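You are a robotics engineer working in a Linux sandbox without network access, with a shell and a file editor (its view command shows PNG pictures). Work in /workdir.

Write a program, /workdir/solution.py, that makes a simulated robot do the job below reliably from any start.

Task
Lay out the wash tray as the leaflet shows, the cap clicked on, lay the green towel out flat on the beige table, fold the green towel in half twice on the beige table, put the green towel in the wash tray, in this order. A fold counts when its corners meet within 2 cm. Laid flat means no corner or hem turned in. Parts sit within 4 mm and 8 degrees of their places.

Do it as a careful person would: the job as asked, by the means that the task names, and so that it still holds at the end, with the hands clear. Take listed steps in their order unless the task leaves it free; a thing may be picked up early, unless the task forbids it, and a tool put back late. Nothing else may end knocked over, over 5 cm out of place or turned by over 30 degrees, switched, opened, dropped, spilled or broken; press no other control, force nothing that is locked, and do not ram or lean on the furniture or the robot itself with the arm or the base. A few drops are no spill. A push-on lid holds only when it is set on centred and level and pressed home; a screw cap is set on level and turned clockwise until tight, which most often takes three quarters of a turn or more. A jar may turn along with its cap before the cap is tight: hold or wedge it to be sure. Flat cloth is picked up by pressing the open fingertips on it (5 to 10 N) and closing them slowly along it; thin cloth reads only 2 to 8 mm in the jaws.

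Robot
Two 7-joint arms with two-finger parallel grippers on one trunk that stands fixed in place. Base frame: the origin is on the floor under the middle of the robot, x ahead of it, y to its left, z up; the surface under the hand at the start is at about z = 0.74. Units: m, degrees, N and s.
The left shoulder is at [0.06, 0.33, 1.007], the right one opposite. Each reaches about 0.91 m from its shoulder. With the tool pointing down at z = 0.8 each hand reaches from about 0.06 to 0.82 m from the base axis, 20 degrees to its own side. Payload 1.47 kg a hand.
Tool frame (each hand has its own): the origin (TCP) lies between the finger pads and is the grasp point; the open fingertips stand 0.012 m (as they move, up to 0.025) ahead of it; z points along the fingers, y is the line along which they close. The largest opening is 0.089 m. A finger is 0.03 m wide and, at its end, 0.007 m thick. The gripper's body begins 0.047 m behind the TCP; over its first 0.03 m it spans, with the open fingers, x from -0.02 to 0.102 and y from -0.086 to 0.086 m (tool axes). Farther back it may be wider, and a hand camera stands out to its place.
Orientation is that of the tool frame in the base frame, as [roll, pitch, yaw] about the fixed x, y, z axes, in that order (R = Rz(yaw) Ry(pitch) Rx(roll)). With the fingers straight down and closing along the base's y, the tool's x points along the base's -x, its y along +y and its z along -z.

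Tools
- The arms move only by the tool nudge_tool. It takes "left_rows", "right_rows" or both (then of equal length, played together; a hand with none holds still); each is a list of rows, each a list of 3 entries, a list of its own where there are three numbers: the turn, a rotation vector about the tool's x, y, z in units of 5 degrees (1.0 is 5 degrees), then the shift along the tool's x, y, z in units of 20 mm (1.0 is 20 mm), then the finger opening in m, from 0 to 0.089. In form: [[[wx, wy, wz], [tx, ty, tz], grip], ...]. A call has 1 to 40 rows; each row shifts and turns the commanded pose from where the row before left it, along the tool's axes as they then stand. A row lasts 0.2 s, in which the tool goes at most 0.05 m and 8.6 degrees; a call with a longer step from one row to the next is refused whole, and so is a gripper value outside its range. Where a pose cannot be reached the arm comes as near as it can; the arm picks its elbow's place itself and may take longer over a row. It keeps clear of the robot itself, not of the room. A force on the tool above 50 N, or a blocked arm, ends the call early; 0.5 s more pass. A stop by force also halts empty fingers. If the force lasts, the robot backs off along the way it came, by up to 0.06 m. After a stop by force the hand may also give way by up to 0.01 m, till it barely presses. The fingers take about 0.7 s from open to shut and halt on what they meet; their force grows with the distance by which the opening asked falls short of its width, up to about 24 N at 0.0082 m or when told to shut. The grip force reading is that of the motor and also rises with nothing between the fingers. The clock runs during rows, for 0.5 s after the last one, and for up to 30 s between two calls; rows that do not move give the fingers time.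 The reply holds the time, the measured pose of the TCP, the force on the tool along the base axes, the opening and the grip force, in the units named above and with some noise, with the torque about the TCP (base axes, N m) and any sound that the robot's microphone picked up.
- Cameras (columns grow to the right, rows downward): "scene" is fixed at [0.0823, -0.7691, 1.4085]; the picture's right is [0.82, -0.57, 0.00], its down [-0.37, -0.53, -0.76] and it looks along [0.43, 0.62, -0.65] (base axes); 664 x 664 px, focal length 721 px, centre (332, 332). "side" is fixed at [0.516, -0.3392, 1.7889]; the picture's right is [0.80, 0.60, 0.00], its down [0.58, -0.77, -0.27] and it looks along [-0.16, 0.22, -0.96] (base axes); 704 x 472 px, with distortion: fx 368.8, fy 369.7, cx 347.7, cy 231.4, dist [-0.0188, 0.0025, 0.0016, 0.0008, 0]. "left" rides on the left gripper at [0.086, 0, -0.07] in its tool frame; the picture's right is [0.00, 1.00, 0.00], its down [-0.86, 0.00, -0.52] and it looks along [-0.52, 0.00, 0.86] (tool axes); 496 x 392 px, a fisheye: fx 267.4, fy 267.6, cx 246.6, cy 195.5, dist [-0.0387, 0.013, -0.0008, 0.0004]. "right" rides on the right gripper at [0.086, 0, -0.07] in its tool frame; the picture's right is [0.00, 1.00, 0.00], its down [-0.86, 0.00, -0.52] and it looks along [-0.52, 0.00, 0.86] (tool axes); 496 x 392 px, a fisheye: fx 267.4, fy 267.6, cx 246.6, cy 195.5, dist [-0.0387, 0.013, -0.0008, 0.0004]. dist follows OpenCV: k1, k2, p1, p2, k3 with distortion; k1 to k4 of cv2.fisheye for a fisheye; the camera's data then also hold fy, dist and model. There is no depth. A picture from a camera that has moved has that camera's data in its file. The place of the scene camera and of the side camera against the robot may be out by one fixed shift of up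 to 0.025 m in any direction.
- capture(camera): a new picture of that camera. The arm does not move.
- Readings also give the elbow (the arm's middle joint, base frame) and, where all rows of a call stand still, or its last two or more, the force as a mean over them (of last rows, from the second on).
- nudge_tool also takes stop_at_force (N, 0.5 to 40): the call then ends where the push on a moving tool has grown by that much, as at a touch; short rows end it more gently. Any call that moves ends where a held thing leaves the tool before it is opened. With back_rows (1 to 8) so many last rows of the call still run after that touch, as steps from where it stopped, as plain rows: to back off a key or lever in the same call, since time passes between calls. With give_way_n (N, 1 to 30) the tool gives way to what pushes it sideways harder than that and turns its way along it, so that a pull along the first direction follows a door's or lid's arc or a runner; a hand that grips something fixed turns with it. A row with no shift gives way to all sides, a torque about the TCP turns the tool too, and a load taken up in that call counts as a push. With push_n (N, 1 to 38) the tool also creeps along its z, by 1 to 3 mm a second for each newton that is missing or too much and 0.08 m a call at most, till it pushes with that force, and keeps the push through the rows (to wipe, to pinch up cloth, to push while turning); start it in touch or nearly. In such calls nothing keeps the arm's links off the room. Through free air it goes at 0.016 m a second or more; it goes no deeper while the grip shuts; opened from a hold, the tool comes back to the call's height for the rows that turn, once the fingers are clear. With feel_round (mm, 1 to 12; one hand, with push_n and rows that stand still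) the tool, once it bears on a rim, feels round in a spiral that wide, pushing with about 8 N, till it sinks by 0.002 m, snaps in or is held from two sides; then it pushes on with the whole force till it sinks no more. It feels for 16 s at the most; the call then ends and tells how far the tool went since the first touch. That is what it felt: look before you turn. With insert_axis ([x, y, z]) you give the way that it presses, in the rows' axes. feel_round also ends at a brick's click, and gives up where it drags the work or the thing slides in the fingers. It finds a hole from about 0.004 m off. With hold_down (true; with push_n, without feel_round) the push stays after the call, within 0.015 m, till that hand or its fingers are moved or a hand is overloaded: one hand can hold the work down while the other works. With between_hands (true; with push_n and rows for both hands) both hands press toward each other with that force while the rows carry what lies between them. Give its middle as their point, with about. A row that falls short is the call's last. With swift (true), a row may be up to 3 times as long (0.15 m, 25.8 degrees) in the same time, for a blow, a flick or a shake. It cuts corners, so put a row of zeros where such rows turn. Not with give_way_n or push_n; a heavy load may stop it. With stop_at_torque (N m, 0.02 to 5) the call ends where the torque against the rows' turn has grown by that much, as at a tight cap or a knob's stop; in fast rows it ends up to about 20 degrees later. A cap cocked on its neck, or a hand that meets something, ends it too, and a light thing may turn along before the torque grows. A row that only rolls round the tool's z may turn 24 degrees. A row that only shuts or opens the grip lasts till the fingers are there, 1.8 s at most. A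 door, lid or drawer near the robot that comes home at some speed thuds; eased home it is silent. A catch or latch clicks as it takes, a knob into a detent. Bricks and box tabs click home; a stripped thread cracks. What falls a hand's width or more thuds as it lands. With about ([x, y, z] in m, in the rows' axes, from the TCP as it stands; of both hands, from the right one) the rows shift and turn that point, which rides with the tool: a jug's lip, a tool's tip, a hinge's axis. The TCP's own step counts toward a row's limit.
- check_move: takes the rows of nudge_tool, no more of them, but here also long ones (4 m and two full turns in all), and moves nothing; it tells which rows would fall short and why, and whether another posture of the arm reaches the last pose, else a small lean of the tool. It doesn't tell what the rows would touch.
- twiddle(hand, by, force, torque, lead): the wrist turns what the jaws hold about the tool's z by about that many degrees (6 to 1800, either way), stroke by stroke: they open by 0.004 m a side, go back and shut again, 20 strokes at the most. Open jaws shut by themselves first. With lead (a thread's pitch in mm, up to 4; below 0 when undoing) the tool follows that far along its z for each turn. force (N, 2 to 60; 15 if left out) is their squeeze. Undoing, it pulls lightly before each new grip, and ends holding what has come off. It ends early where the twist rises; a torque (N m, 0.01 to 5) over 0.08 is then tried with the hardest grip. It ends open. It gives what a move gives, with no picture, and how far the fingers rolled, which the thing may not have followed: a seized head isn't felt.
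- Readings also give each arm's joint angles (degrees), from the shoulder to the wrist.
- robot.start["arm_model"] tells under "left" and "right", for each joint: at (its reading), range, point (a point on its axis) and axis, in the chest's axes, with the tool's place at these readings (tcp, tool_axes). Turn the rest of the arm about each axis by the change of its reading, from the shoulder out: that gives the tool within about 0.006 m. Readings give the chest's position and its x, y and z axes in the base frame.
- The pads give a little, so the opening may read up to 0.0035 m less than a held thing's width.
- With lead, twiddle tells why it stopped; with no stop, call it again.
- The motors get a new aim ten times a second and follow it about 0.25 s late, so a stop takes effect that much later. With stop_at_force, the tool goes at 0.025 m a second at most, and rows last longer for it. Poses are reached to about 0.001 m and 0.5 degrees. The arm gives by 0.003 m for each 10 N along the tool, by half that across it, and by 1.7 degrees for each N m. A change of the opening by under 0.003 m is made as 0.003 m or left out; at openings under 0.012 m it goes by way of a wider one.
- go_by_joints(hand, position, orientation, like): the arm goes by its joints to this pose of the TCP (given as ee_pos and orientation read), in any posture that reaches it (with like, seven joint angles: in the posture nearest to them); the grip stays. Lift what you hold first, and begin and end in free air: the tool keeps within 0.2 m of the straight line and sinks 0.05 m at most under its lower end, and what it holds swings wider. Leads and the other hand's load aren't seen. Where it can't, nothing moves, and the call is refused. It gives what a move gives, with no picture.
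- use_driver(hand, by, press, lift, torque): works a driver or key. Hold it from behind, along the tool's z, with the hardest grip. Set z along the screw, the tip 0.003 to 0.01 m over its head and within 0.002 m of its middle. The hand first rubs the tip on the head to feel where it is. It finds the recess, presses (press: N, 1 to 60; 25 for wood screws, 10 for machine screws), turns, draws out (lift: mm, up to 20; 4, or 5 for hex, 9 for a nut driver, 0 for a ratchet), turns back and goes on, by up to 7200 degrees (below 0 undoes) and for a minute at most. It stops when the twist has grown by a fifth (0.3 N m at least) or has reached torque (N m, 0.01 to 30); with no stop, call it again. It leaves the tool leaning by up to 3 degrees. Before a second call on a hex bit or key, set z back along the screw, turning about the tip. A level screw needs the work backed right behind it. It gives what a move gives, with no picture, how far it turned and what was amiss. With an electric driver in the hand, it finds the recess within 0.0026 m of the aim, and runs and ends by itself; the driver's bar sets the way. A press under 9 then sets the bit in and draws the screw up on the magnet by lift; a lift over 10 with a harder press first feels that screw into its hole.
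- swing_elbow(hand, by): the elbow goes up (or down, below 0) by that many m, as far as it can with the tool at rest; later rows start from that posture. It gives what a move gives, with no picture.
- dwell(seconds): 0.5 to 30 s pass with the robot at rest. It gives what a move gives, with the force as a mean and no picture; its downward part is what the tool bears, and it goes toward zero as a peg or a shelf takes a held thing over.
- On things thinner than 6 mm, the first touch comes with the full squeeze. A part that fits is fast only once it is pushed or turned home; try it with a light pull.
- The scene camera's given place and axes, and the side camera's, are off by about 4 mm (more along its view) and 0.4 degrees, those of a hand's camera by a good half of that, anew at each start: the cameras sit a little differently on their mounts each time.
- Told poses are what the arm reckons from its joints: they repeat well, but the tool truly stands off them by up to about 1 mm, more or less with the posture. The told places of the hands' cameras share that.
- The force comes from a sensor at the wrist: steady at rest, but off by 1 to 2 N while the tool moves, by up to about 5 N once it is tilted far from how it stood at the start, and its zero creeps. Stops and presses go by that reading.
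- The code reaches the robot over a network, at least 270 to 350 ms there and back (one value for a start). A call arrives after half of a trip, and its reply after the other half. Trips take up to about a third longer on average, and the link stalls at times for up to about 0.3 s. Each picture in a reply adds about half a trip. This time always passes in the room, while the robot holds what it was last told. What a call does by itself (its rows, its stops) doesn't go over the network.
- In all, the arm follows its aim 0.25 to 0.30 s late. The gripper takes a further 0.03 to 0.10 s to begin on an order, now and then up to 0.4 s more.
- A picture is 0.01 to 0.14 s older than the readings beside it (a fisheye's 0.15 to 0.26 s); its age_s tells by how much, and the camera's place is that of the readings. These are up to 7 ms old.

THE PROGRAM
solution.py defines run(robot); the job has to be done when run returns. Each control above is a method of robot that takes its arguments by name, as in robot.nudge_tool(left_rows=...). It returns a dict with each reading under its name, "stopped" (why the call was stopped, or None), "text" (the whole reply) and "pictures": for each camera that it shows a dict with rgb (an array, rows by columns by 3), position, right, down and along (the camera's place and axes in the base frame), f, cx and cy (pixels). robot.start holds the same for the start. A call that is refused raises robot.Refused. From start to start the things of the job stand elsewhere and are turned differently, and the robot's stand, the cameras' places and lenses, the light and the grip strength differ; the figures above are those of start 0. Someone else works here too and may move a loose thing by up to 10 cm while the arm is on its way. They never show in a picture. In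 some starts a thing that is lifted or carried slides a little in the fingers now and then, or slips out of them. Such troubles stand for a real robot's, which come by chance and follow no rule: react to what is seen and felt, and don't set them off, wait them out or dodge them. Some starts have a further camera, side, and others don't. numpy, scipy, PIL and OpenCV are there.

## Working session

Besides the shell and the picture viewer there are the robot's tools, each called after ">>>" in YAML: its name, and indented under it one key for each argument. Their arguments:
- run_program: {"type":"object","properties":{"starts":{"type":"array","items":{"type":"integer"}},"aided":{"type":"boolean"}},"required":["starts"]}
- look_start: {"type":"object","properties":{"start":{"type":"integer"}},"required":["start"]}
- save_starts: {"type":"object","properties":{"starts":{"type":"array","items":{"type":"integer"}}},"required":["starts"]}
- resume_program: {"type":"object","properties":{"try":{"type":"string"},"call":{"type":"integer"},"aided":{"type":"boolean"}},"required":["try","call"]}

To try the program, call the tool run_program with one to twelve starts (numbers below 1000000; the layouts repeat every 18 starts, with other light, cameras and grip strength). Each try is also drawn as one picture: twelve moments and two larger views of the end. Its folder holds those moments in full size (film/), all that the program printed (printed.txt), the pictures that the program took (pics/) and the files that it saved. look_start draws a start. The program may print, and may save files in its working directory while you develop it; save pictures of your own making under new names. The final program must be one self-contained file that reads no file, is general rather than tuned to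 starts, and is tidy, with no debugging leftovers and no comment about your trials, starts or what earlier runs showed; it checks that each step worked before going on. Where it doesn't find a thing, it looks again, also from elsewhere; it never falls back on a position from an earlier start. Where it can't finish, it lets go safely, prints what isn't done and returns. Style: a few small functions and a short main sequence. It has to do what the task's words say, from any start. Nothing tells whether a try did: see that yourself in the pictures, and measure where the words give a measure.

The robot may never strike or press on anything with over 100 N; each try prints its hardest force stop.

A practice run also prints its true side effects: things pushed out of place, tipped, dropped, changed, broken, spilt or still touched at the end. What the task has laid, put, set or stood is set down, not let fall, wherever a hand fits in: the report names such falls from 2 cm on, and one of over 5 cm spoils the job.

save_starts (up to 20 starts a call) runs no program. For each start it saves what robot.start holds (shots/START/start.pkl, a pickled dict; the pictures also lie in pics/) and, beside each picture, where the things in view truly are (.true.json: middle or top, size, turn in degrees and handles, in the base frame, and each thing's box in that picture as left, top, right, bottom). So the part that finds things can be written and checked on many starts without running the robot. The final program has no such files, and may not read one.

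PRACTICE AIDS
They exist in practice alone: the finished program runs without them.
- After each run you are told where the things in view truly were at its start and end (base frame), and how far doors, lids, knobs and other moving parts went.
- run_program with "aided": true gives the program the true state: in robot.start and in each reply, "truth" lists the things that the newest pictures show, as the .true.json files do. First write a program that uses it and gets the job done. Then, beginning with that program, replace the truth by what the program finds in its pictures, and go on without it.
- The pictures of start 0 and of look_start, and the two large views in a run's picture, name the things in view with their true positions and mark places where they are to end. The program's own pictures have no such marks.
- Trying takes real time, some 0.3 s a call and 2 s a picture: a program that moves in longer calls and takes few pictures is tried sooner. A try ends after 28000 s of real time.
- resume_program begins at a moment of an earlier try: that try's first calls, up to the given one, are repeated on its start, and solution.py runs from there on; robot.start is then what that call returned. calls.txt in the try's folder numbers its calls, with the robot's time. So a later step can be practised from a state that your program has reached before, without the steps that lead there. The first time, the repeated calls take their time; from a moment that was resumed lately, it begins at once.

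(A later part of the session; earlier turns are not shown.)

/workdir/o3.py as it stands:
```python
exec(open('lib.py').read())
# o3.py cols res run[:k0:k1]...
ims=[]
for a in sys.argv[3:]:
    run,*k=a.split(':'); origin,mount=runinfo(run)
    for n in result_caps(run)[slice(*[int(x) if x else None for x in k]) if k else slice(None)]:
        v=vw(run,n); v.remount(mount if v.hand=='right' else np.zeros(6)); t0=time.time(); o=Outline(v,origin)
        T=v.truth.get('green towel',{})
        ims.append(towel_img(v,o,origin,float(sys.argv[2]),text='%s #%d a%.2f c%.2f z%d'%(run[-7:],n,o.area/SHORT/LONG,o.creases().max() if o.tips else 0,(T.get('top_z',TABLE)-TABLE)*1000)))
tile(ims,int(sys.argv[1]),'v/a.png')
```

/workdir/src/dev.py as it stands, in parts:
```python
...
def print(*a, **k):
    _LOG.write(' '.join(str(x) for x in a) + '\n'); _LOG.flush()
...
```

>>> run_program:
  starts: [0,2,3,4,12,17]
  aided: true

```text
start 0: the program ran to its end; ended at 350 s after 135 calls; force stops 0; side effects: none; picture: runs/016_start0/film.png
truly, at the start (base frame, m): white soap dish middle [0.528, -0.166, 0.749], turned -150.0 degrees; pink soap middle [0.727, 0.026, 0.753], turned -154.0 degrees; orange hand scrubber middle [0.603, -0.041, 0.755], turned -97.0 degrees; yellow lotion bottle middle [0.631, 0.252, 0.793], turned -22.0 degrees; white push cap middle [0.737, -0.072, 0.751], turned 62.0 degrees; green towel middle [0.339, 0.038, 0.766], its own corners [[0.343, 0.023, 0.743], [0.319, -0.077, 0.755], [0.277, 0.118, 0.743], [0.441, 0.013, 0.753]], 23% lying open; beige table top [0.547, 0.183, 0.74], turned 90.0 degrees; wash tray top [0.351, -0.39, 0.746], turned 90.0 degrees; pink fridge bottle middle [0.445, 0.26, 0.815], turned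 90.0 degrees; pink fridge bottle middle [0.54, 0.26, 0.815], turned 90.0 degrees; steel brush cup middle [0.35, 0.25, 0.77], turned -90.0 degrees; pink fridge bottle middle [0.54, 0.35, 0.815], turned 90.0 degrees; small yellow funnel middle [0.445, 0.35, 0.775], turned 90.0 degrees; short bottle brush middle [0.272, 0.295, 0.806], turned -90.0 degrees; small yellow funnel middle [0.35, 0.34, 0.775], turned 90.0 degrees; black funnel peg middle [0.295, 0.425, 0.795], turned -90.0 degrees
truly, at the end (base frame, m): white soap dish middle [0.5, -0.306, 0.769], turned -89.0 degrees; pink soap middle [0.727, 0.026, 0.753], turned -154.0 degrees; orange hand scrubber middle [0.501, -0.397, 0.773], turned -90.0 degrees; yellow lotion bottle middle [0.631, 0.252, 0.793], turned -22.0 degrees; white push cap middle [0.737, -0.072, 0.751], turned 62.0 degrees; green towel middle [0.44, -0.021, 0.747], its own corners [[0.406, 0.093, 0.743], [0.586, 0.164, 0.743], [0.567, -0.207, 0.767], [0.317, -0.18, 0.744]], 81% lying open; beige table top [0.547, 0.183, 0.74], turned 90.0 degrees; wash tray top [0.351, -0.39, 0.746], turned 90.0 degrees; pink fridge bottle middle [0.445, 0.26, 0.815], turned 90.0 degrees; black funnel peg middle [0.295, 0.425, 0.795], turned -90.0 degrees; pink fridge bottle middle [0.54, 0.35, 0.815], turned 90.0 degrees; black funnel peg middle [0.295, 0.48, 0.795], turned -90.0 degrees; small yellow funnel middle [0.35, 0.34, 0.775], turned 90.0 degrees; short bottle brush middle [0.272, 0.295, 0.806], turned -90.0 degrees; white bottle peg middle [0.295, 0.54, 0.803], turned -90.0 degrees; small yellow funnel middle [0.445, 0.35, 0.775], turned 90.0 degrees

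start 2: the program ran to its end; ended at 347 s after 130 calls; force stops 0; side effects: none; picture: runs/016_start2/film.png
truly, at the start (base frame, m): white soap dish middle [0.517, -0.094, 0.749], turned 129.0 degrees; pink soap middle [0.63, -0.05, 0.753], turned -67.0 degrees; orange hand scrubber middle [0.719, 0.065, 0.755], turned -66.0 degrees; yellow lotion bottle middle [0.665, 0.193, 0.793], turned -108.0 degrees; white push cap middle [0.628, -0.159, 0.751], turned -112.0 degrees; green towel middle [0.395, 0.036, 0.763], its own corners [[0.404, 0.023, 0.743], [0.356, -0.074, 0.751], [0.348, 0.12, 0.743], [0.509, -0.004, 0.744]], 24% lying open; beige table top [0.547, 0.183, 0.74], turned 90.0 degrees; wash tray top [0.351, -0.39, 0.746], turned 90.0 degrees; pink fridge bottle middle [0.445, 0.26, 0.815], turned 90.0 degrees; pink fridge bottle middle [0.54, 0.26, 0.815], turned 90.0 degrees; steel brush cup middle [0.35, 0.25, 0.77], turned -90.0 degrees; pink fridge bottle middle [0.54, 0.35, 0.815], turned 90.0 degrees; small yellow funnel middle [0.445, 0.35, 0.775], turned 90.0 degrees; short bottle brush middle [0.272, 0.295, 0.806], turned -90.0 degrees; small yellow funnel middle [0.35, 0.34, 0.775], turned 90.0 degrees; wash tray middle [0.395, -0.39, 0.754], turned -90.0 degrees
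truly, at the end (base frame, m): white soap dish middle [0.501, -0.305, 0.769], turned 90.0 degrees; pink soap middle [0.63, -0.05, 0.753], turned -67.0 degrees; orange hand scrubber middle [0.719, 0.065, 0.755], turned -66.0 degrees; yellow lotion bottle middle [0.665, 0.193, 0.793], turned -108.0 degrees; white push cap middle [0.628, -0.159, 0.751], turned -112.0 degrees; green towel middle [0.448, -0.016, 0.748], its own corners [[0.416, 0.166, 0.743], [0.569, 0.139, 0.743], [0.563, -0.208, 0.766], [0.305, -0.198, 0.743]], 77% lying open; beige table top [0.547, 0.183, 0.74], turned 90.0 degrees; wash tray top [0.351, -0.39, 0.746], turned 90.0 degrees; pink fridge bottle middle [0.445, 0.26, 0.815], turned 90.0 degrees; black funnel peg middle [0.295, 0.425, 0.795], turned -90.0 degrees; pink fridge bottle middle [0.54, 0.35, 0.815], turned 90.0 degrees; black funnel peg middle [0.295, 0.48, 0.795], turned -90.0 degrees; small yellow funnel middle [0.35, 0.34, 0.775], turned 90.0 degrees; white bottle peg middle [0.295, 0.54, 0.803], turned -90.0 degrees; short bottle brush middle [0.272, 0.295, 0.806], turned -90.0 degrees; small yellow funnel middle [0.445, 0.35, 0.775], turned 90.0 degrees

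start 3: the program ran to its end; ended at 367 s after 134 calls; force stops 0; side effects: none; picture: runs/016_start3/film.png
truly, at the start (base frame, m): white soap dish middle [0.62, -0.194, 0.749], turned -97.0 degrees; pink soap middle [0.65, -0.037, 0.753], turned 96.0 degrees; orange hand scrubber middle [0.65, 0.084, 0.755], turned 80.0 degrees; yellow lotion bottle middle [0.758, 0.059, 0.793], turned 175.0 degrees; white push cap middle [0.547, -0.138, 0.751], turned -34.0 degrees; green towel middle [0.368, 0.038, 0.763], its own corners [[0.359, 0.021, 0.743], [0.316, -0.07, 0.749], [0.361, 0.155, 0.746], [0.468, -0.001, 0.743]], 25% lying open; beige table top [0.547, 0.183, 0.74], turned 90.0 degrees; wash tray top [0.351, -0.39, 0.746], turned 90.0 degrees; pink fridge bottle middle [0.445, 0.26, 0.815], turned 90.0 degrees; pink fridge bottle middle [0.54, 0.26, 0.815], turned 90.0 degrees; pink fridge bottle middle [0.54, 0.35, 0.815], turned 90.0 degrees; steel brush cup middle [0.35, 0.25, 0.77], turned -90.0 degrees; small yellow funnel middle [0.445, 0.35, 0.775], turned 90.0 degrees; small yellow funnel middle [0.35, 0.34, 0.775], turned 90.0 degrees; short bottle brush middle [0.272, 0.295, 0.806], turned -90.0 degrees; wash tray middle [0.395, -0.39, 0.754], turned -90.0 degrees
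truly, at the end (base frame, m): white soap dish middle [0.501, -0.306, 0.769], turned -90.0 degrees; pink soap middle [0.65, -0.037, 0.753], turned 96.0 degrees; orange hand scrubber middle [0.65, 0.084, 0.755], turned 80.0 degrees; yellow lotion bottle middle [0.758, 0.059, 0.793], turned 175.0 degrees; white push cap middle [0.501, -0.48, 0.759], turned 0.0 degrees; green towel middle [0.48, 0.016, 0.751], its own corners [[0.571, 0.159, 0.757], [0.348, 0.196, 0.76], [0.439, -0.008, 0.743], [0.531, -0.212, 0.747]], 42% lying open; beige table top [0.547, 0.183, 0.74], turned 90.0 degrees; wash tray top [0.351, -0.39, 0.746], turned 90.0 degrees; pink fridge bottle middle [0.445, 0.26, 0.815], turned 90.0 degrees; black funnel peg middle [0.295, 0.425, 0.795], turned -90.0 degrees; pink fridge bottle middle [0.54, 0.35, 0.815], turned 90.0 degrees; black funnel peg middle [0.295, 0.48, 0.795], turned -90.0 degrees; small yellow funnel middle [0.35, 0.34, 0.775], turned 90.0 degrees; short bottle brush middle [0.272, 0.295, 0.806], turned -90.0 degrees; white bottle peg middle [0.295, 0.54, 0.803], turned -90.0 degrees; small yellow funnel middle [0.445, 0.35, 0.775], turned 90.0 degrees

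start 4: the program ran to its end; ended at 462 s after 188 calls; force stops 0; side effects: none; picture: runs/016_start4/film.png
truly, at the start (base frame, m): white soap dish middle [0.57, -0.219, 0.749], turned 161.0 degrees; pink soap middle [0.862, -0.022, 0.753], turned -93.0 degrees; orange hand scrubber middle [0.654, 0.01, 0.755], turned -104.0 degrees; yellow lotion bottle middle [0.757, 0.058, 0.793], turned 47.0 degrees; white push cap middle [0.711, -0.078, 0.751], turned -62.0 degrees; green towel middle [0.445, -0.024, 0.761], its own corners [[0.448, -0.047, 0.743], [0.383, -0.134, 0.751], [0.428, 0.036, 0.743], [0.564, -0.083, 0.749]], 27% lying open; beige table top [0.647, 0.133, 0.74], turned 90.0 degrees; wash tray top [0.451, -0.44, 0.746], turned 90.0 degrees; wash tray middle [0.495, -0.44, 0.754], turned -90.0 degrees; pink fridge bottle middle [0.545, 0.21, 0.815], turned 90.0 degrees; short bottle brush middle [0.372, 0.245, 0.806], turned -90.0 degrees; steel brush cup middle [0.45, 0.2, 0.77], turned -90.0 degrees; small yellow funnel middle [0.45, 0.29, 0.775], turned 90.0 degrees; pink fridge bottle middle [0.64, 0.21, 0.815], turned 90.0 degrees; black funnel peg middle [0.395, 0.375, 0.795], turned -90.0 degrees; small yellow funnel middle [0.545, 0.3, 0.775], turned 90.0 degrees
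truly, at the end (base frame, m): white soap dish middle [0.601, -0.355, 0.769], turned -90.0 degrees; pink soap middle [0.862, -0.022, 0.753], turned -93.0 degrees; orange hand scrubber middle [0.734, 0.064, 0.756], turned -164.0 degrees; yellow lotion bottle middle [0.774, 0.085, 0.793], turned 67.0 degrees; white push cap middle [0.598, -0.53, 0.759], turned 179.0 degrees; green towel middle [0.445, -0.434, 0.765], its own corners [[0.388, -0.533, 0.749], [0.452, -0.528, 0.749], [0.399, -0.506, 0.765], [0.392, -0.529, 0.756]], 22% lying open; beige table top [0.647, 0.133, 0.74], turned 90.0 degrees; wash tray top [0.451, -0.44, 0.746], turned 90.0 degrees; wash tray middle [0.496, -0.44, 0.754], turned -90.0 degrees; black funnel peg middle [0.395, 0.43, 0.795], turned -90.0 degrees; white bottle peg middle [0.395, 0.49, 0.803], turned -90.0 degrees; white bottle peg middle [0.395, 0.555, 0.803], turned -90.0 degrees; short bottle brush middle [0.372, 0.245, 0.806], turned -90.0 degrees; peg strip middle [0.395, 0.5, 0.75], turned -90.0 degrees; pink fridge bottle middle [0.545, 0.21, 0.815], turned 90.0 degrees; white bottle peg middle [0.395, 0.62, 0.803], turned -90.0 degrees

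start 12: the program ran to its end; ended at 444 s after 158 calls; force stops 0; side effects: none; picture: runs/016_start12/film.png
truly, at the start (base frame, m): white soap dish middle [0.538, 0.004, 0.749], turned -165.0 degrees; pink soap middle [0.68, 0.043, 0.753], turned -38.0 degrees; orange hand scrubber middle [0.556, 0.261, 0.755], turned 130.0 degrees; yellow lotion bottle middle [0.675, 0.171, 0.793], turned 89.0 degrees; white push cap middle [0.758, 0.261, 0.751], turned 71.0 degrees; green towel middle [0.426, 0.104, 0.764], its own corners [[0.425, 0.089, 0.743], [0.364, 0.004, 0.754], [0.385, 0.215, 0.743], [0.53, 0.055, 0.747]], 25% lying open; beige table top [0.597, 0.283, 0.74], turned 90.0 degrees; wash tray top [0.401, -0.29, 0.746], turned 90.0 degrees; pink fridge bottle middle [0.495, 0.36, 0.815], turned 90.0 degrees; pink fridge bottle middle [0.59, 0.36, 0.815], turned 90.0 degrees; steel brush cup middle [0.4, 0.35, 0.77], turned -90.0 degrees; pink fridge bottle middle [0.59, 0.45, 0.815], turned 90.0 degrees; short bottle brush middle [0.322, 0.395, 0.806], turned -90.0 degrees; small yellow funnel middle [0.4, 0.44, 0.775], turned 90.0 degrees; small yellow funnel middle [0.495, 0.45, 0.775], turned 90.0 degrees; wash tray middle [0.445, -0.29, 0.754], turned -90.0 degrees
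truly, at the end (base frame, m): white soap dish middle [0.551, -0.206, 0.769], turned -90.0 degrees; pink soap middle [0.68, 0.043, 0.753], turned -38.0 degrees; orange hand scrubber middle [0.746, 0.469, 0.755], turned 130.0 degrees; yellow lotion bottle middle [0.692, 0.152, 0.793], turned 82.0 degrees; white push cap middle [0.758, 0.261, 0.751], turned 71.0 degrees; green towel middle [0.378, 0.08, 0.748], its own corners [[0.447, -0.007, 0.743], [0.29, -0.143, 0.752], [0.513, 0.162, 0.743], [0.297, 0.306, 0.761]], 54% lying open; beige table top [0.597, 0.283, 0.74], turned 90.0 degrees; wash tray top [0.401, -0.29, 0.746], turned 90.0 degrees; pink fridge bottle middle [0.495, 0.36, 0.815], turned 90.0 degrees; short bottle brush middle [0.322, 0.395, 0.806], turned -90.0 degrees; steel brush cup middle [0.4, 0.35, 0.77], turned -90.0 degrees; small yellow funnel middle [0.4, 0.44, 0.775], turned 90.0 degrees; black funnel peg middle [0.345, 0.525, 0.795], turned -90.0 degrees; pink fridge bottle middle [0.59, 0.36, 0.815], turned 90.0 degrees; pink fridge bottle middle [0.59, 0.45, 0.815], turned 90.0 degrees; black funnel peg middle [0.345, 0.58, 0.795], turned -90.0 degrees

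start 17: the program ran to its end; ended at 472 s after 185 calls; force stops 0; side effects: none; picture: runs/016_start17/film.png
truly, at the start (base frame, m): white soap dish middle [0.477, -0.015, 0.749], turned 143.0 degrees; pink soap middle [0.659, 0.322, 0.753], turned 48.0 degrees; orange hand scrubber middle [0.592, 0.107, 0.755], turned -120.0 degrees; yellow lotion bottle middle [0.744, 0.092, 0.793], turned -112.0 degrees; white push cap middle [0.56, 0.208, 0.751], turned -164.0 degrees; green towel middle [0.33, 0.128, 0.762], its own corners [[0.323, 0.107, 0.743], [0.254, 0.036, 0.751], [0.342, 0.224, 0.743], [0.435, 0.051, 0.744]], 26% lying open; beige table top [0.547, 0.282, 0.74], turned 90.0 degrees; wash tray top [0.351, -0.29, 0.746], turned 90.0 degrees; pink fridge bottle middle [0.54, 0.36, 0.815], turned 90.0 degrees; pink fridge bottle middle [0.54, 0.45, 0.815], turned 90.0 degrees; pink fridge bottle middle [0.445, 0.36, 0.815], turned 90.0 degrees; small yellow funnel middle [0.445, 0.45, 0.775], turned 90.0 degrees; wash tray middle [0.395, -0.29, 0.754], turned -90.0 degrees; steel brush cup middle [0.35, 0.35, 0.77], turned -90.0 degrees; small yellow funnel middle [0.35, 0.44, 0.775], turned 90.0 degrees; wash tray leaflet middle [0.749, -0.245, 0.873], turned -90.0 degrees
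truly, at the end (base frame, m): white soap dish middle [0.5, -0.205, 0.769], turned -90.0 degrees; pink soap middle [0.659, 0.322, 0.753], turned 48.0 degrees; orange hand scrubber middle [0.5, -0.298, 0.773], turned -90.0 degrees; yellow lotion bottle middle [0.744, 0.092, 0.793], turned -112.0 degrees; white push cap middle [0.69, 0.47, 0.751], turned -164.0 degrees; green towel middle [0.35, -0.289, 0.771], its own corners [[0.288, -0.358, 0.763], [0.294, -0.365, 0.766], [0.294, -0.369, 0.761], [0.326, -0.386, 0.749]], 19% lying open; beige table top [0.547, 0.282, 0.74], turned 90.0 degrees; wash tray top [0.351, -0.29, 0.746], turned 90.0 degrees; wash tray middle [0.395, -0.29, 0.754], turned -90.0 degrees; pink fridge bottle middle [0.445, 0.36, 0.815], turned 90.0 degrees; pink fridge bottle middle [0.54, 0.36, 0.815], turned 90.0 degrees; pink fridge bottle middle [0.54, 0.45, 0.815], turned 90.0 degrees; short bottle brush middle [0.272, 0.395, 0.806], turned -90.0 degrees; steel brush cup middle [0.351, 0.35, 0.77], turned -89.0 degrees; small yellow funnel middle [0.35, 0.44, 0.775], turned 90.0 degrees; black funnel peg middle [0.295, 0.525, 0.795], turned -90.0 degrees
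```

```bash
cd /workdir; for s in 0 2 3 4 12 17; do echo == $s; grep -v '^  #\|TRUE' runs/016_start$s/log.txt | sed 's/np.float64//g; s/array//g; s/  */ /g; s/\(\.[0-9][0-9][0-9]\)[0-9]*/\1/g' | grep -v 'SEEN\|^tray\|File\|\^\|FLAT False' | cut -c1-190; done
```

```text
== 0
0 ((0.04, 0.0, 3, 0.85, 0.04), (0.045, 0.005, 6, 0.85, 0.045), 'x')
RESULT spread real 146 [[-52, 413], [-76, 313], [-118, 508], [46, 403]] z [3, 15, 3, 13] d01,12,23,30,02,13 [103, 199, 194, 99, 115, 151] 75 0.23
open_out left [-0.082 0.315 ] 72.112 (0, (-92.158))
tail (([-0.098, 0.284]), (86.802), (-114.373))
span 0.401
RESULT spread real 611 [[23, 506], [-109, 591], [93, 306], [-111, 150]] z [4, 22, 11, 10] d01,12,23,30,02,13 [158, 349, 256, 380, 212, 441] 44 0.54
lay_by [([-0.114, 0.148]), ([0.019, 0.506])] [((24.402), (1.0), (69.476), {'left': (0, (16.781)), 'right': ((3.879), (-115.759))})]
span 0.332
RESULT spread real 838 [[172, 556], [-24, 599], [81, 376], [151, 178]] z [7, 18, 2, 8] d01,12,23,30,02,13 [200, 247, 210, 378, 201, 456] 35 0.39
open_out left [-0.028 0.606] 31.904 (35, (87.419))
tail (([-0.003, 0.232]), (68.747), (-84.947))
span 0.440
RESULT spread real 1177 [[87, 437], [-119, 590], [97, 282], [-112, 160]] z [5, 20, 15, 3] d01,12,23,30,02,13 [257, 376, 242, 341, 155, 430] 30 0.54
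lay_by [([0.095, 0.281]), ([-0.126, 0.593])] [((35.559), (1.0), (125.559), {'left': (0, (122.870)), 'right': (0, (-11.608))})]
span 0.332
RESULT spread real 1413 [[11, 483], [191, 554], [172, 183], [-78, 210]] z [3, 3, 27, 4] d01,12,23,30,02,13 [193, 372, 252, 287, 341, 436] 30 0.81
Traceback (most recent call last):
<run_path>.Failed: time

== 2
2 ((0.04, 0.0, 3, 0.85, 0.025), (0.055, -0.005, 0, 0.85, 0.045), 'x')
RESULT spread real 126 [[8, 413], [-40, 316], [-48, 510], [113, 386]] z [3, 11, 3, 4] d01,12,23,30,02,13 [108, 194, 203, 108, 112, 168] 76 0.24
open_out left [-0.039 0.318] 70.691 (0, (-93.670))
tail (([-0.032, 0.304]), (87.930), (-73.665))
span 0.404
RESULT spread real 631 [[19, 504], [-114, 583], [92, 317], [-101, 148]] z [3, 11, 14, 10] d01,12,23,30,02,13 [154, 336, 256, 375, 201, 435] 46 0.53
lay_by [([-0.100, 0.146]), ([0.017, 0.505])] [((59.069), (1.0), (71.830), {'left': (0, (17.756)), 'right': ((40.899), (-78.802))})]
span 0.338
RESULT spread real 904 [[176, 552], [-21, 602], [40, 372], [149, 178]] z [9, 3, 3, 12] d01,12,23,30,02,13 [203, 237, 222, 374, 225, 456] 29 0.42
open_out left [-0.030 0.599] 44.059 (35, (167.545))
tail (([-0.037, 0.214]), (72.536), (-99.595))
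span 0.442
RESULT spread real 1241 [[64, 492], [-104, 607], [114, 286], [-72, 148]] z [5, 3, 12, 22] d01,12,23,30,02,13 [203, 388, 231, 370, 212, 460] 28 0.56
lay_by [([0.113, 0.286 ]), ([-0.106, 0.609])] [((34.259), (1.0), (124.259), {'left': (0, (92.949)), 'right': (0, (-14.935))})]
span 0.333
RESULT spread real 1420 [[20, 556], [173, 529], [167, 182], [-91, 192]] z [3, 3, 26, 3] d01,12,23,30,02,13 [155, 347, 259, 380, 402, 428] 33 0.77
Traceback (most recent call last):
<run_path>.Failed: time

== 3
3 ((0.036, 0.004, 4, 0.85, 0.04), (0.055, 0.005, 6, 0.85, 0.055), 'y')
RESULT spread real 146 [[-37, 411], [-80, 320], [-35, 545], [72, 389]] z [3, 9, 6, 3] d01,12,23,30,02,13 [100, 229, 189, 111, 134, 167] 65 0.25
open_out left [-0.087 0.323] 61.397 (0, (-109.802))
tail (([-0.052, 0.288]), (82.620), (-92.411))
span 0.400
RESULT spread real 635 [[21, 500], [-97, 583], [92, 311], [-114, 148]] z [7, 7, 16, 15] d01,12,23,30,02,13 [144, 331, 262, 377, 202, 435] 46 0.55
lay_by [([-0.119, 0.140]), ([0.019, 0.501])] [((100.897), (1.0), (68.923), {'left': (0, (18.293)), 'right': ((79.820), (-89.651))})]
span 0.346
RESULT spread real 864 [[173, 558], [-16, 599], [26, 389], [132, 178]] z [12, 4, 3, 11] d01,12,23,30,02,13 [193, 214, 236, 382, 224, 446] 36 0.39
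open_out left [-0.026 0.596] 37.564 (35, (166.181))
tail (([-0.012, 0.224]), (72.353), (-91.674))
span 0.446
RESULT spread real 1208 [[74, 490], [-109, 603], [116, 290], [-96, 147]] z [5, 3, 11, 8] d01,12,23,30,02,13 [215, 385, 255, 382, 204, 456] 24 0.56
lay_by [([-0.094 , 0.144]), ([0.073 , 0.492])] [((95.115), (1.0), (64.353), {'left': (0, (22.755)), 'right': ((69.468), (-84.206))})]
span 0.329
RESULT spread real 1441 [[175, 549], [-48, 586], [43, 382], [135, 178]] z [17, 20, 3, 7] d01,12,23,30,02,13 [226, 224, 223, 373, 213, 447] 37 0.42
Traceback (most recent call last):
<run_path>.Failed: time

== 4
4 ((0.05, -0.003, 1, 0.85, 0.05), (0.045, 0.005, 6, 0.85, 0.03), 'x')
RESULT spread real 181 [[-48, 393], [-113, 306], [-68, 476], [68, 357]] z [3, 11, 3, 9] d01,12,23,30,02,13 [108, 176, 180, 121, 85, 188] 63 0.27
open_out left [0.067 0.358] 50.274 (0, (122.158))
tail (([-0.086, 0.248]), (76.248), (-106.669))
span 0.469
RESULT spread real 614 [[62, 286], [-167, 138], [-12, 457], [-182, 595]] z [5, 3, 3, 3] d01,12,23,30,02,13 [272, 354, 218, 393, 186, 457] 26 0.62
lay_by [([0.061, 0.287]), ([-0.184, 0.595])] [((38.643), (1.0), (128.643), {'left': (0, (96.852)), 'right': (0, (-11.109))})]
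span 0.338
RESULT spread real 832 [[126, 176], [-64, 191], [-103, 578], [148, 548]] z [16, 3, 5, 3] d01,12,23,30,02,13 [191, 388, 252, 372, 462, 415] 28 0.85
lay_by [([-0.095, 0.178]), ([-0.100, 0.579])] [((0.626), (-1.0), (90.626), {'left': (0, (124.984)), 'right': (0, (-126.389))})]
span 0.356
RESULT spread real 1044 [[54, 148], [-135, 183], [-180, 552], [88, 542]] z [6, 3, 3, 3] d01,12,23,30,02,13 [192, 371, 268, 395, 466, 422] 22 0.86
lay_by [([0.054, 0.146]), ([0.086, 0.541])] [((39.703), (1.0), (85.296), {'left': (0, (43.565)), 'right': (35, (-92.199))})]
span 0.350
RESULT spread real 1250 [[133, 186], [-138, 177], [-135, 572], [128, 567]] z [4, 3, 3, 3] d01,12,23,30,02,13 [271, 395, 263, 381, 469, 472] 9 0.96
FLAT True
ROOM right 0.038
ROOM left 0.022
PINCHED [[90, 185, 2], [-131, 174, 3], [-133, 570, 3], [93, 567, 1]] {'right': [89, 201, 30], 'left': [86, 551, 29]}
HELD [[-93, 178, 9], [-149, 182, 3], [-144, 566, 3], [-86, 568, 8]] {'right': [-95, 193], 'left': [-95, 556]}
OPENED [[-118, 184, 48], [-143, 178, 3], [-143, 567, 3], [-109, 544, 53]]
RESULT fold1 real 1395 [[-147, 177], [-144, 178], [-143, 567], [-148, 567]] z [9, 3, 3, 16] d01,12,23,30,02,13 [6, 389, 13, 390, 390, 389] 19 0.51
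ROOM left 0.029
PINCHED [[-147, 177, 9], [-143, 178, 3], [-124, 558, 17], [-127, 555, 40]] {'left': [-80, 537, 31]}
HELD [[-147, 163, 8], [-143, 164, 3], [-127, 219, 35], [-136, 205, 52]] {'left': [-78, 209]}
OPENED [[-145, 169, 8], [-142, 170, 3], [-127, 204, 31], [-139, 182, 34]]
RESULT fold2 real 1504 [[-146, 167], [-143, 168], [-131, 198], [-143, 174]] z [8, 3, 28, 16] d01,12,23,30,02,13 [5, 40, 29, 11, 39, 14] 41 0.27
PINCHED [[-126, 175, 9], [-126, 173, 3], [-118, 214, 20], [-122, 183, 15]]
HANGS [[-70, -90, 81], [-52, -93, 64], [-75, -61, 116], [-83, -82, 100]]
RESULT carried real 1626 [[-108, -93], [-44, -88], [-97, -66], [-104, -89]] z [9, 9, 25, 16] d01,12,23,30,02,13 [64, 59, 25, 9, 33, 60] 53 0.22
== 12
12 ((0.04, 0.0, 3, 0.85, 0.04), (0.05, 0.0, 3, 0.85, 0.05), 'y')
RESULT spread real 166 [[-20, 380], [-81, 295], [-60, 506], [85, 346]] z [3, 14, 3, 7] d01,12,23,30,02,13 [105, 212, 215, 110, 132, 173] 73 0.25
open_out left [-0.080 0.296] 76.693 (0, (-109.980))
tail (([-0.131, 0.280]), (87.316), (-109.796))
span 0.402
RESULT spread real 665 [[-39, 477], [-152, 601], [59, 317], [-160, 158]] z [3, 9, 7, 9] d01,12,23,30,02,13 [167, 353, 270, 341, 187, 443] 45 0.53
lay_by [([0.057, 0.314]), ([-0.158, 0.599])] [((37.081), (1.0), (127.081), {'left': (0, (122.670)), 'right': (0, (-7.527))})]
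span 0.314
RESULT spread real 916 [[53, 552], [108, 548], [128, 194], [-135, 237]] z [8, 14, 13, 3] d01,12,23,30,02,13 [55, 354, 266, 366, 365, 394] 48 0.59
lay_by [([0.130, 0.191]), ([0.111 , 0.549])] [((3.100), (1.0), (93.100), {'left': (0, (61.866)), 'right': (0, (-48.842))})]
span 0.310
RESULT spread real 1154 [[27, 457], [124, 545], [120, 192], [-137, 234]] z [3, 10, 18, 3] d01,12,23,30,02,13 [131, 353, 260, 276, 281, 406] 47 0.65
lay_by [([0.124, 0.187]), ([0.124, 0.543])] [((0.089), (1.0), (89.910), {'left': (0, (57.016)), 'right': (0, (-54.460))})]
span 0.301
RESULT spread real 1358 [[-5, 540], [128, 548], [120, 202], [-130, 232]] z [3, 34, 35, 3] d01,12,23,30,02,13 [136, 346, 253, 332, 361, 409] 44 0.69
open_out left [-0.129 0.232] 90.277 (0, (-135.138))
tail (([-0.087, 0.206]), (88.965), (-76.460))
span 0.470
RESULT spread real 1616 [[2, 284], [-155, 148], [68, 453], [-148, 597]] z [3, 12, 3, 21] d01,12,23,30,02,13 [207, 377, 260, 347, 181, 449] 26 0.54
Traceback (most recent call last):
<run_path>.Failed: time

== 17
17 ((0.036, 0.004, 4, 0.85, 0.03), (0.045, 0.005, 6, 0.85, 0.045), 'x')
RESULT spread real 185 [[-72, 398], [-141, 327], [-53, 515], [40, 342]] z [3, 11, 3, 4] d01,12,23,30,02,13 [99, 207, 196, 125, 118, 181] 74 0.26
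open_out left [-0.148 0.327 ] 76.381 (0, (-120.712))
tail (([-0.081, 0.290]), (80.606), (-102.104))
span 0.405
RESULT spread real 616 [[-28, 448], [-94, 584], [94, 323], [-99, 152]] z [8, 6, 7, 13] d01,12,23,30,02,13 [151, 321, 257, 304, 174, 432] 45 0.49
lay_by [([0.093, 0.323]), ([-0.140, 0.574])] []
lay_by [([0.093, 0.323]), ([-0.094, 0.583])] [((35.887), (1.0), (125.887), {'left': (0, (64.369)), 'right': (0, (-3.014))})]
span 0.278
RESULT spread real 866 [[12, 592], [192, 501], [173, 210], [-93, 224]] z [3, 3, 15, 3] d01,12,23,30,02,13 [201, 291, 266, 382, 414, 397] 45 0.74
lay_by [([-0.092, 0.222]), ([0.012, 0.591])] [((15.918), (-1.0), (74.081), {'left': (0, (106.144)), 'right': (0, (-135.0))})]
span 0.339
RESULT spread real 1092 [[-118, 559], [91, 544], [142, 171], [-120, 176]] z [7, 3, 3, 3] d01,12,23,30,02,13 [209, 376, 262, 383, 467, 424] 21 0.91
lay_by [([-0.119, 0.172]), ([-0.116, 0.558])] [((0.414), (-1.0), (89.585), {'left': (0, (125.329)), 'right': (0, (-133.922))})]
span 0.327
RESULT spread real 1311 [[-123, 557], [138, 568], [137, 175], [-127, 185]] z [11, 3, 3, 5] d01,12,23,30,02,13 [261, 393, 264, 372, 462, 465] 19 0.92
FLAT True
ROOM right 0.034
ROOM left 0.020
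PINCHED [[-123, 560, 7], [112, 563, 1], [110, 175, 3], [-127, 184, 3]] {'right': [110, 190, 28], 'left': [108, 553, 28]}
HELD [[-131, 564, 4], [-69, 527, 15], [-96, 184, 11], [-137, 182, 4]] {'right': [-98, 198], 'left': [-94, 544]}
OPENED [[-116, 567, 7], [-57, 526, 16], [-109, 187, 30], [-127, 178, 6]]
RESULT fold1 real 1458 [[-121, 565], [-118, 551], [-123, 189], [-129, 178]] z [7, 17, 24, 5] d01,12,23,30,02,13 [17, 362, 22, 387, 376, 373] 30 0.5
ROOM left 0.028
PINCHED [[-108, 562, 3], [-104, 538, 38], [-123, 189, 24], [-129, 178, 5]] {'left': [-57, 528, 30]}
HELD [[-115, 243, 30], [-107, 197, 50], [-122, 165, 13], [-127, 155, 3]] {'left': [-63, 209]}
OPENED [[-124, 181, 34], [-121, 178, 29], [-122, 166, 13], [-127, 155, 3]]
RESULT fold2 real 1565 [[-128, 177], [-122, 173], [-123, 166], [-127, 155]] z [24, 16, 11, 3] d01,12,23,30,02,13 [10, 8, 14, 30, 17, 22] 42 0.27
PINCHED [[-109, 194, 17], [-104, 186, 15], [-105, 178, 10], [-109, 166, 3]]
HANGS [[-87, -72, 107], [-84, -78, 105], [-85, -81, 96], [-79, -80, 64]]
RESULT carried real 1687 [[-107, -67], [-101, -74], [-101, -78], [-69, -95]] z [23, 26, 21, 9] d01,12,23,30,02,13 [9, 6, 38, 49, 12, 41] 66 0.19
```

```bash
cd /workdir; python3 o3.py 7 0.0023 016_start0 016_start2 016_start3 016_start4 016_start12 016_start17
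```

```text
(no output)
```

View /workdir/v/a.png

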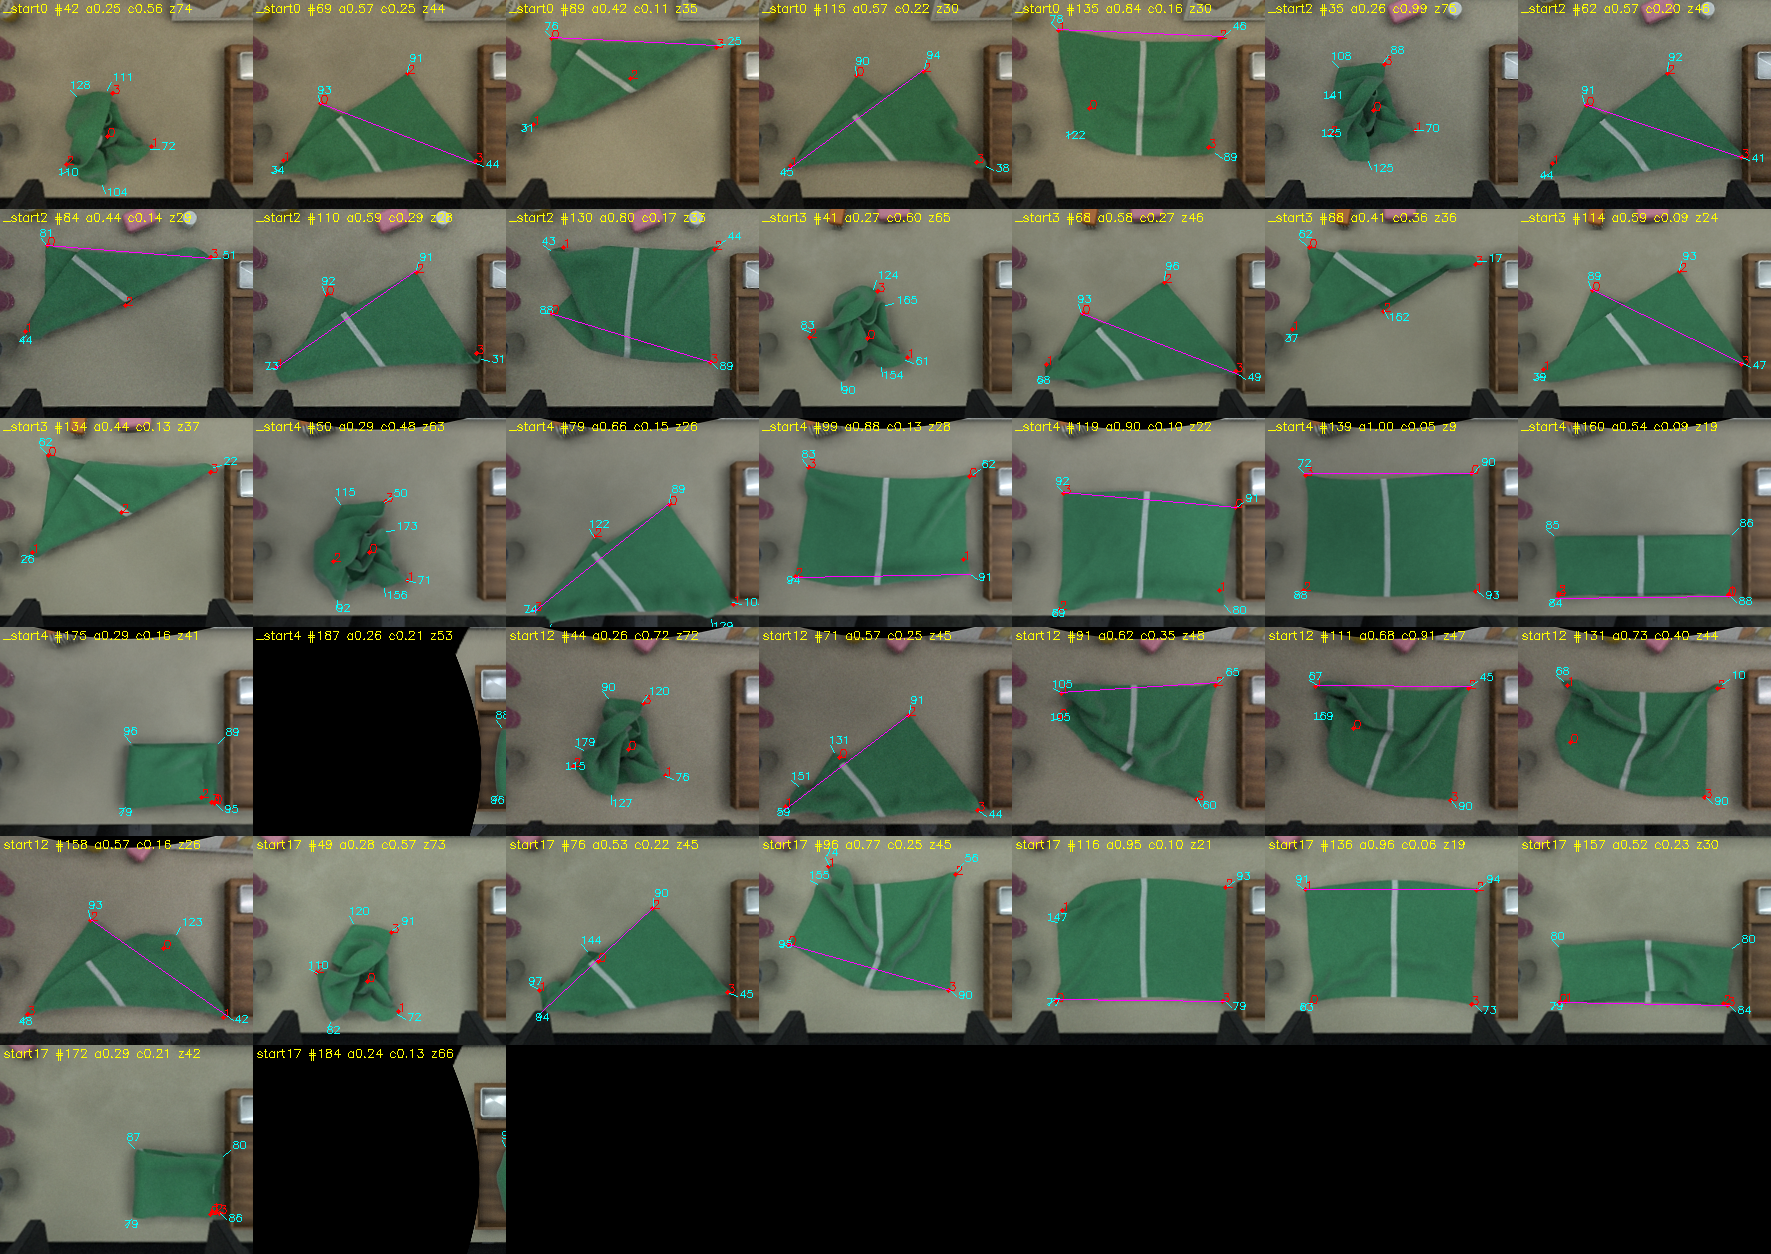

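```bash
cd /workdir; cat > hang.py <<'EOF'
import re,sys,numpy as np
for run in sys.argv[1:]:
    L=open(f'runs/{run}/log.txt').read().split('\n'); print('==',run)
    o=[float(x) for x in re.findall(r'-?\d+\.?\d*',[l for l in L if l.startswith('tray')][0])[:2]]
    for i,l in enumerate(L):
        if l.startswith('span'):
            t=[x for x in L[:i] if 'TRUE towel' in x][-1]; C=np.array(eval(t[t.index('[['):t.index(']]')+2]))
            d=[x for x in L[:i] if x.startswith('  #')][-2]
            print(l[:10],((C-[*o,.74])*1000).round().astype(int).tolist(), re.findall(r'[lr] \[[^]]*\]|g\d+\.\d/\d+',d), d.split()[0])
EOF
python3 hang.py 016_start{0,2,4,12,17} | sed 's/, /,/g'; ls runs/016_start12/film; cat runs/016_start12/calls.txt | sed -n 72,92p | cut -c1-100
```

```text
== 016_start0
span 0.401 [[147,499,175],[139,602,318],[129,322,114],[140,138,306]] ['l [0.5297,0.1808,1.0588]','g8.1/20','r [0.5296,-0.2207,1.0594]','g4.5/24'] #61
span 0.332 [[-64,554,313],[-93,593,143],[-43,377,171],[-81,173,307]] ['l [0.3095,0.1455,1.0585]','g6.4/9','r [0.3098,-0.1868,1.0595]','g14.8/17'] #81
span 0.440 [[159,429,133],[149,610,314],[155,293,114],[134,131,298]] ['l [0.5299,0.2005,1.0587]','g4.8/24','r [0.5298,-0.2397,1.0578]','g8.4/11'] #107
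span 0.332 [[-9,503,102],[-84,561,317],[-68,182,318],[-83,201,74]] ['l [0.31,0.1466,1.0602]','g3.9/22','r [0.3094,-0.1861,1.0597]','g4.8/24'] #127
== 016_start2
span 0.404 [[146,500,176],[149,603,303],[126,330,124],[137,133,304]] ['l [0.5298,0.1821,1.0588]','g8.7/17','r [0.5303,-0.2224,1.0597]','g4.1/22'] #54
span 0.338 [[-57,557,307],[-105,602,159],[-51,367,160],[-73,181,307]] ['l [0.3107,0.1486,1.059]','g4.9/21','r [0.3091,-0.1899,1.0599]','g6.4/10'] #76
span 0.442 [[126,464,126],[125,608,299],[156,292,108],[144,125,272]] ['l [0.5301,0.2023,1.0584]','g4.9/22','r [0.5307,-0.2404,1.058]','g3.5/22'] #102
span 0.333 [[-10,528,154],[-63,550,275],[-69,181,315],[-110,194,75]] ['l [0.3109,0.1467,1.0593]','g6.7/11','r [0.3101,-0.1872,1.0588]','g4.9/23'] #122
== 016_start4
span 0.469 [[73,298,124],[88,103,311],[62,442,183],[80,633,298]] ['l [0.585,0.1654,1.0581]','g6.8/13','r [0.5855,-0.3037,1.0586]','g3.7/26'] #71
span 0.338 [[-114,179,315],[-138,188,80],[-88,545,116],[-111,560,285]] ['l [0.3657,0.0989,1.0583]','g4.8/26','r [0.3653,-0.2392,1.0597]','g5.1/25'] #91
span 0.356 [[110,151,117],[92,189,287],[79,566,284],[110,544,88]] ['l [0.5865,0.1086,1.0588]','g4.8/26','r [0.5866,-0.2474,1.0593]','g7.1/18'] #111
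span 0.350 [[-127,175,299],[-119,185,54],[-141,568,56],[-107,567,303]] ['l [0.3657,0.1064,1.0578]','g4.4/19','r [0.3663,-0.2443,1.059]','g5.1/26'] #131
== 016_start12
span 0.402 [[97,493,174],[104,610,306],[95,320,99],[95,139,301]] ['l [0.5348,0.2808,1.0604]','g8.3/24','r [0.5353,-0.1214,1.0592]','g3.1/28'] #63
span 0.314 [[-104,528,205],[-130,546,292],[-107,193,309],[-145,207,75]] ['l [0.3151,0.2366,1.059]','g8.8/26','r [0.3157,-0.0777,1.0599]','g4.7/28'] #83
span 0.310 [[-110,450,183],[-114,553,288],[-114,192,316],[-158,229,80]] ['l [0.3151,0.2338,1.0578]','g8.3/26','r [0.3158,-0.0768,1.0593]','g4.7/28'] #103
span 0.301 [[-107,531,168],[-113,546,314],[-116,198,328],[-169,225,90]] ['l [0.3158,0.2287,1.0575]','g8.8/26','r [0.3156,-0.0725,1.0597]','g4.7/28'] #123
span 0.470 [[81,292,120],[92,107,312],[108,444,120],[90,627,313]] ['l [0.5357,0.3146,1.0589]','g4.4/17','r [0.5368,-0.1558,1.0595]','g4.4/21'] #150
== 016_start17
span 0.405 [[157,451,241],[153,603,302],[145,323,117],[154,145,275]] ['l [0.5296,0.2814,1.0585]','g11.3/28','r [0.5315,-0.1241,1.0573]','g3.6/28'] #68
span 0.278 [[-83,534,145],[-50,522,283],[-65,210,311],[-105,218,76]] ['l [0.3097,0.2172,1.0583]','g8.4/20','r [0.3091,-0.0612,1.059]','g5.5/18'] #88
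span 0.339 [[118,565,299],[157,562,81],[126,173,73],[112,180,304]] ['l [0.5298,0.2483,1.0579]','g4.8/28','r [0.5283,-0.0912,1.0601]','g4.1/28'] #108
span 0.327 [[108,558,305],[157,550,84],[142,189,75],[114,189,312]] ['l [0.5301,0.2417,1.0572]','g5.3/28','r [0.5299,-0.0859,1.0598]','g4.8/28'] #128
00_0s.png
01_25s.png
02_41s.png
03_64s.png
04_88s.png
05_118s.png
06_143s.png
07_185s.png
08_233s.png
09_300s.png
10_362s.png
11_444s.png
72 192.1 s go_by_joints
73 194.1 s nudge_tool
74 196.7 s nudge_tool
75 199.2 s nudge_tool
76 201.0 s nudge_tool
77 204.4 s go_by_joints
78 206.3 s nudge_tool
79 208.9 s nudge_tool
80 211.2 s nudge_tool
81 213.0 s nudge_tool
82 216.8 s nudge_tool
83 218.5 s nudge_tool
84 219.9 s dwell
85 225.1 s nudge_tool
86 233.1 s nudge_tool
87 235.5 s nudge_tool
88 238.4 s go_by_joints
89 242.9 s go_by_joints
90 244.6 s nudge_tool
91 245.0 s capture
92 249.7 s go_by_joints
```

```bash
cd /workdir; python3 o3.py 4 0.0013 016_start0:3:5 016_start2:3:5 016_start4:1:5 016_start12:1:3 016_start17:1:3
```

```text
(no output)
```

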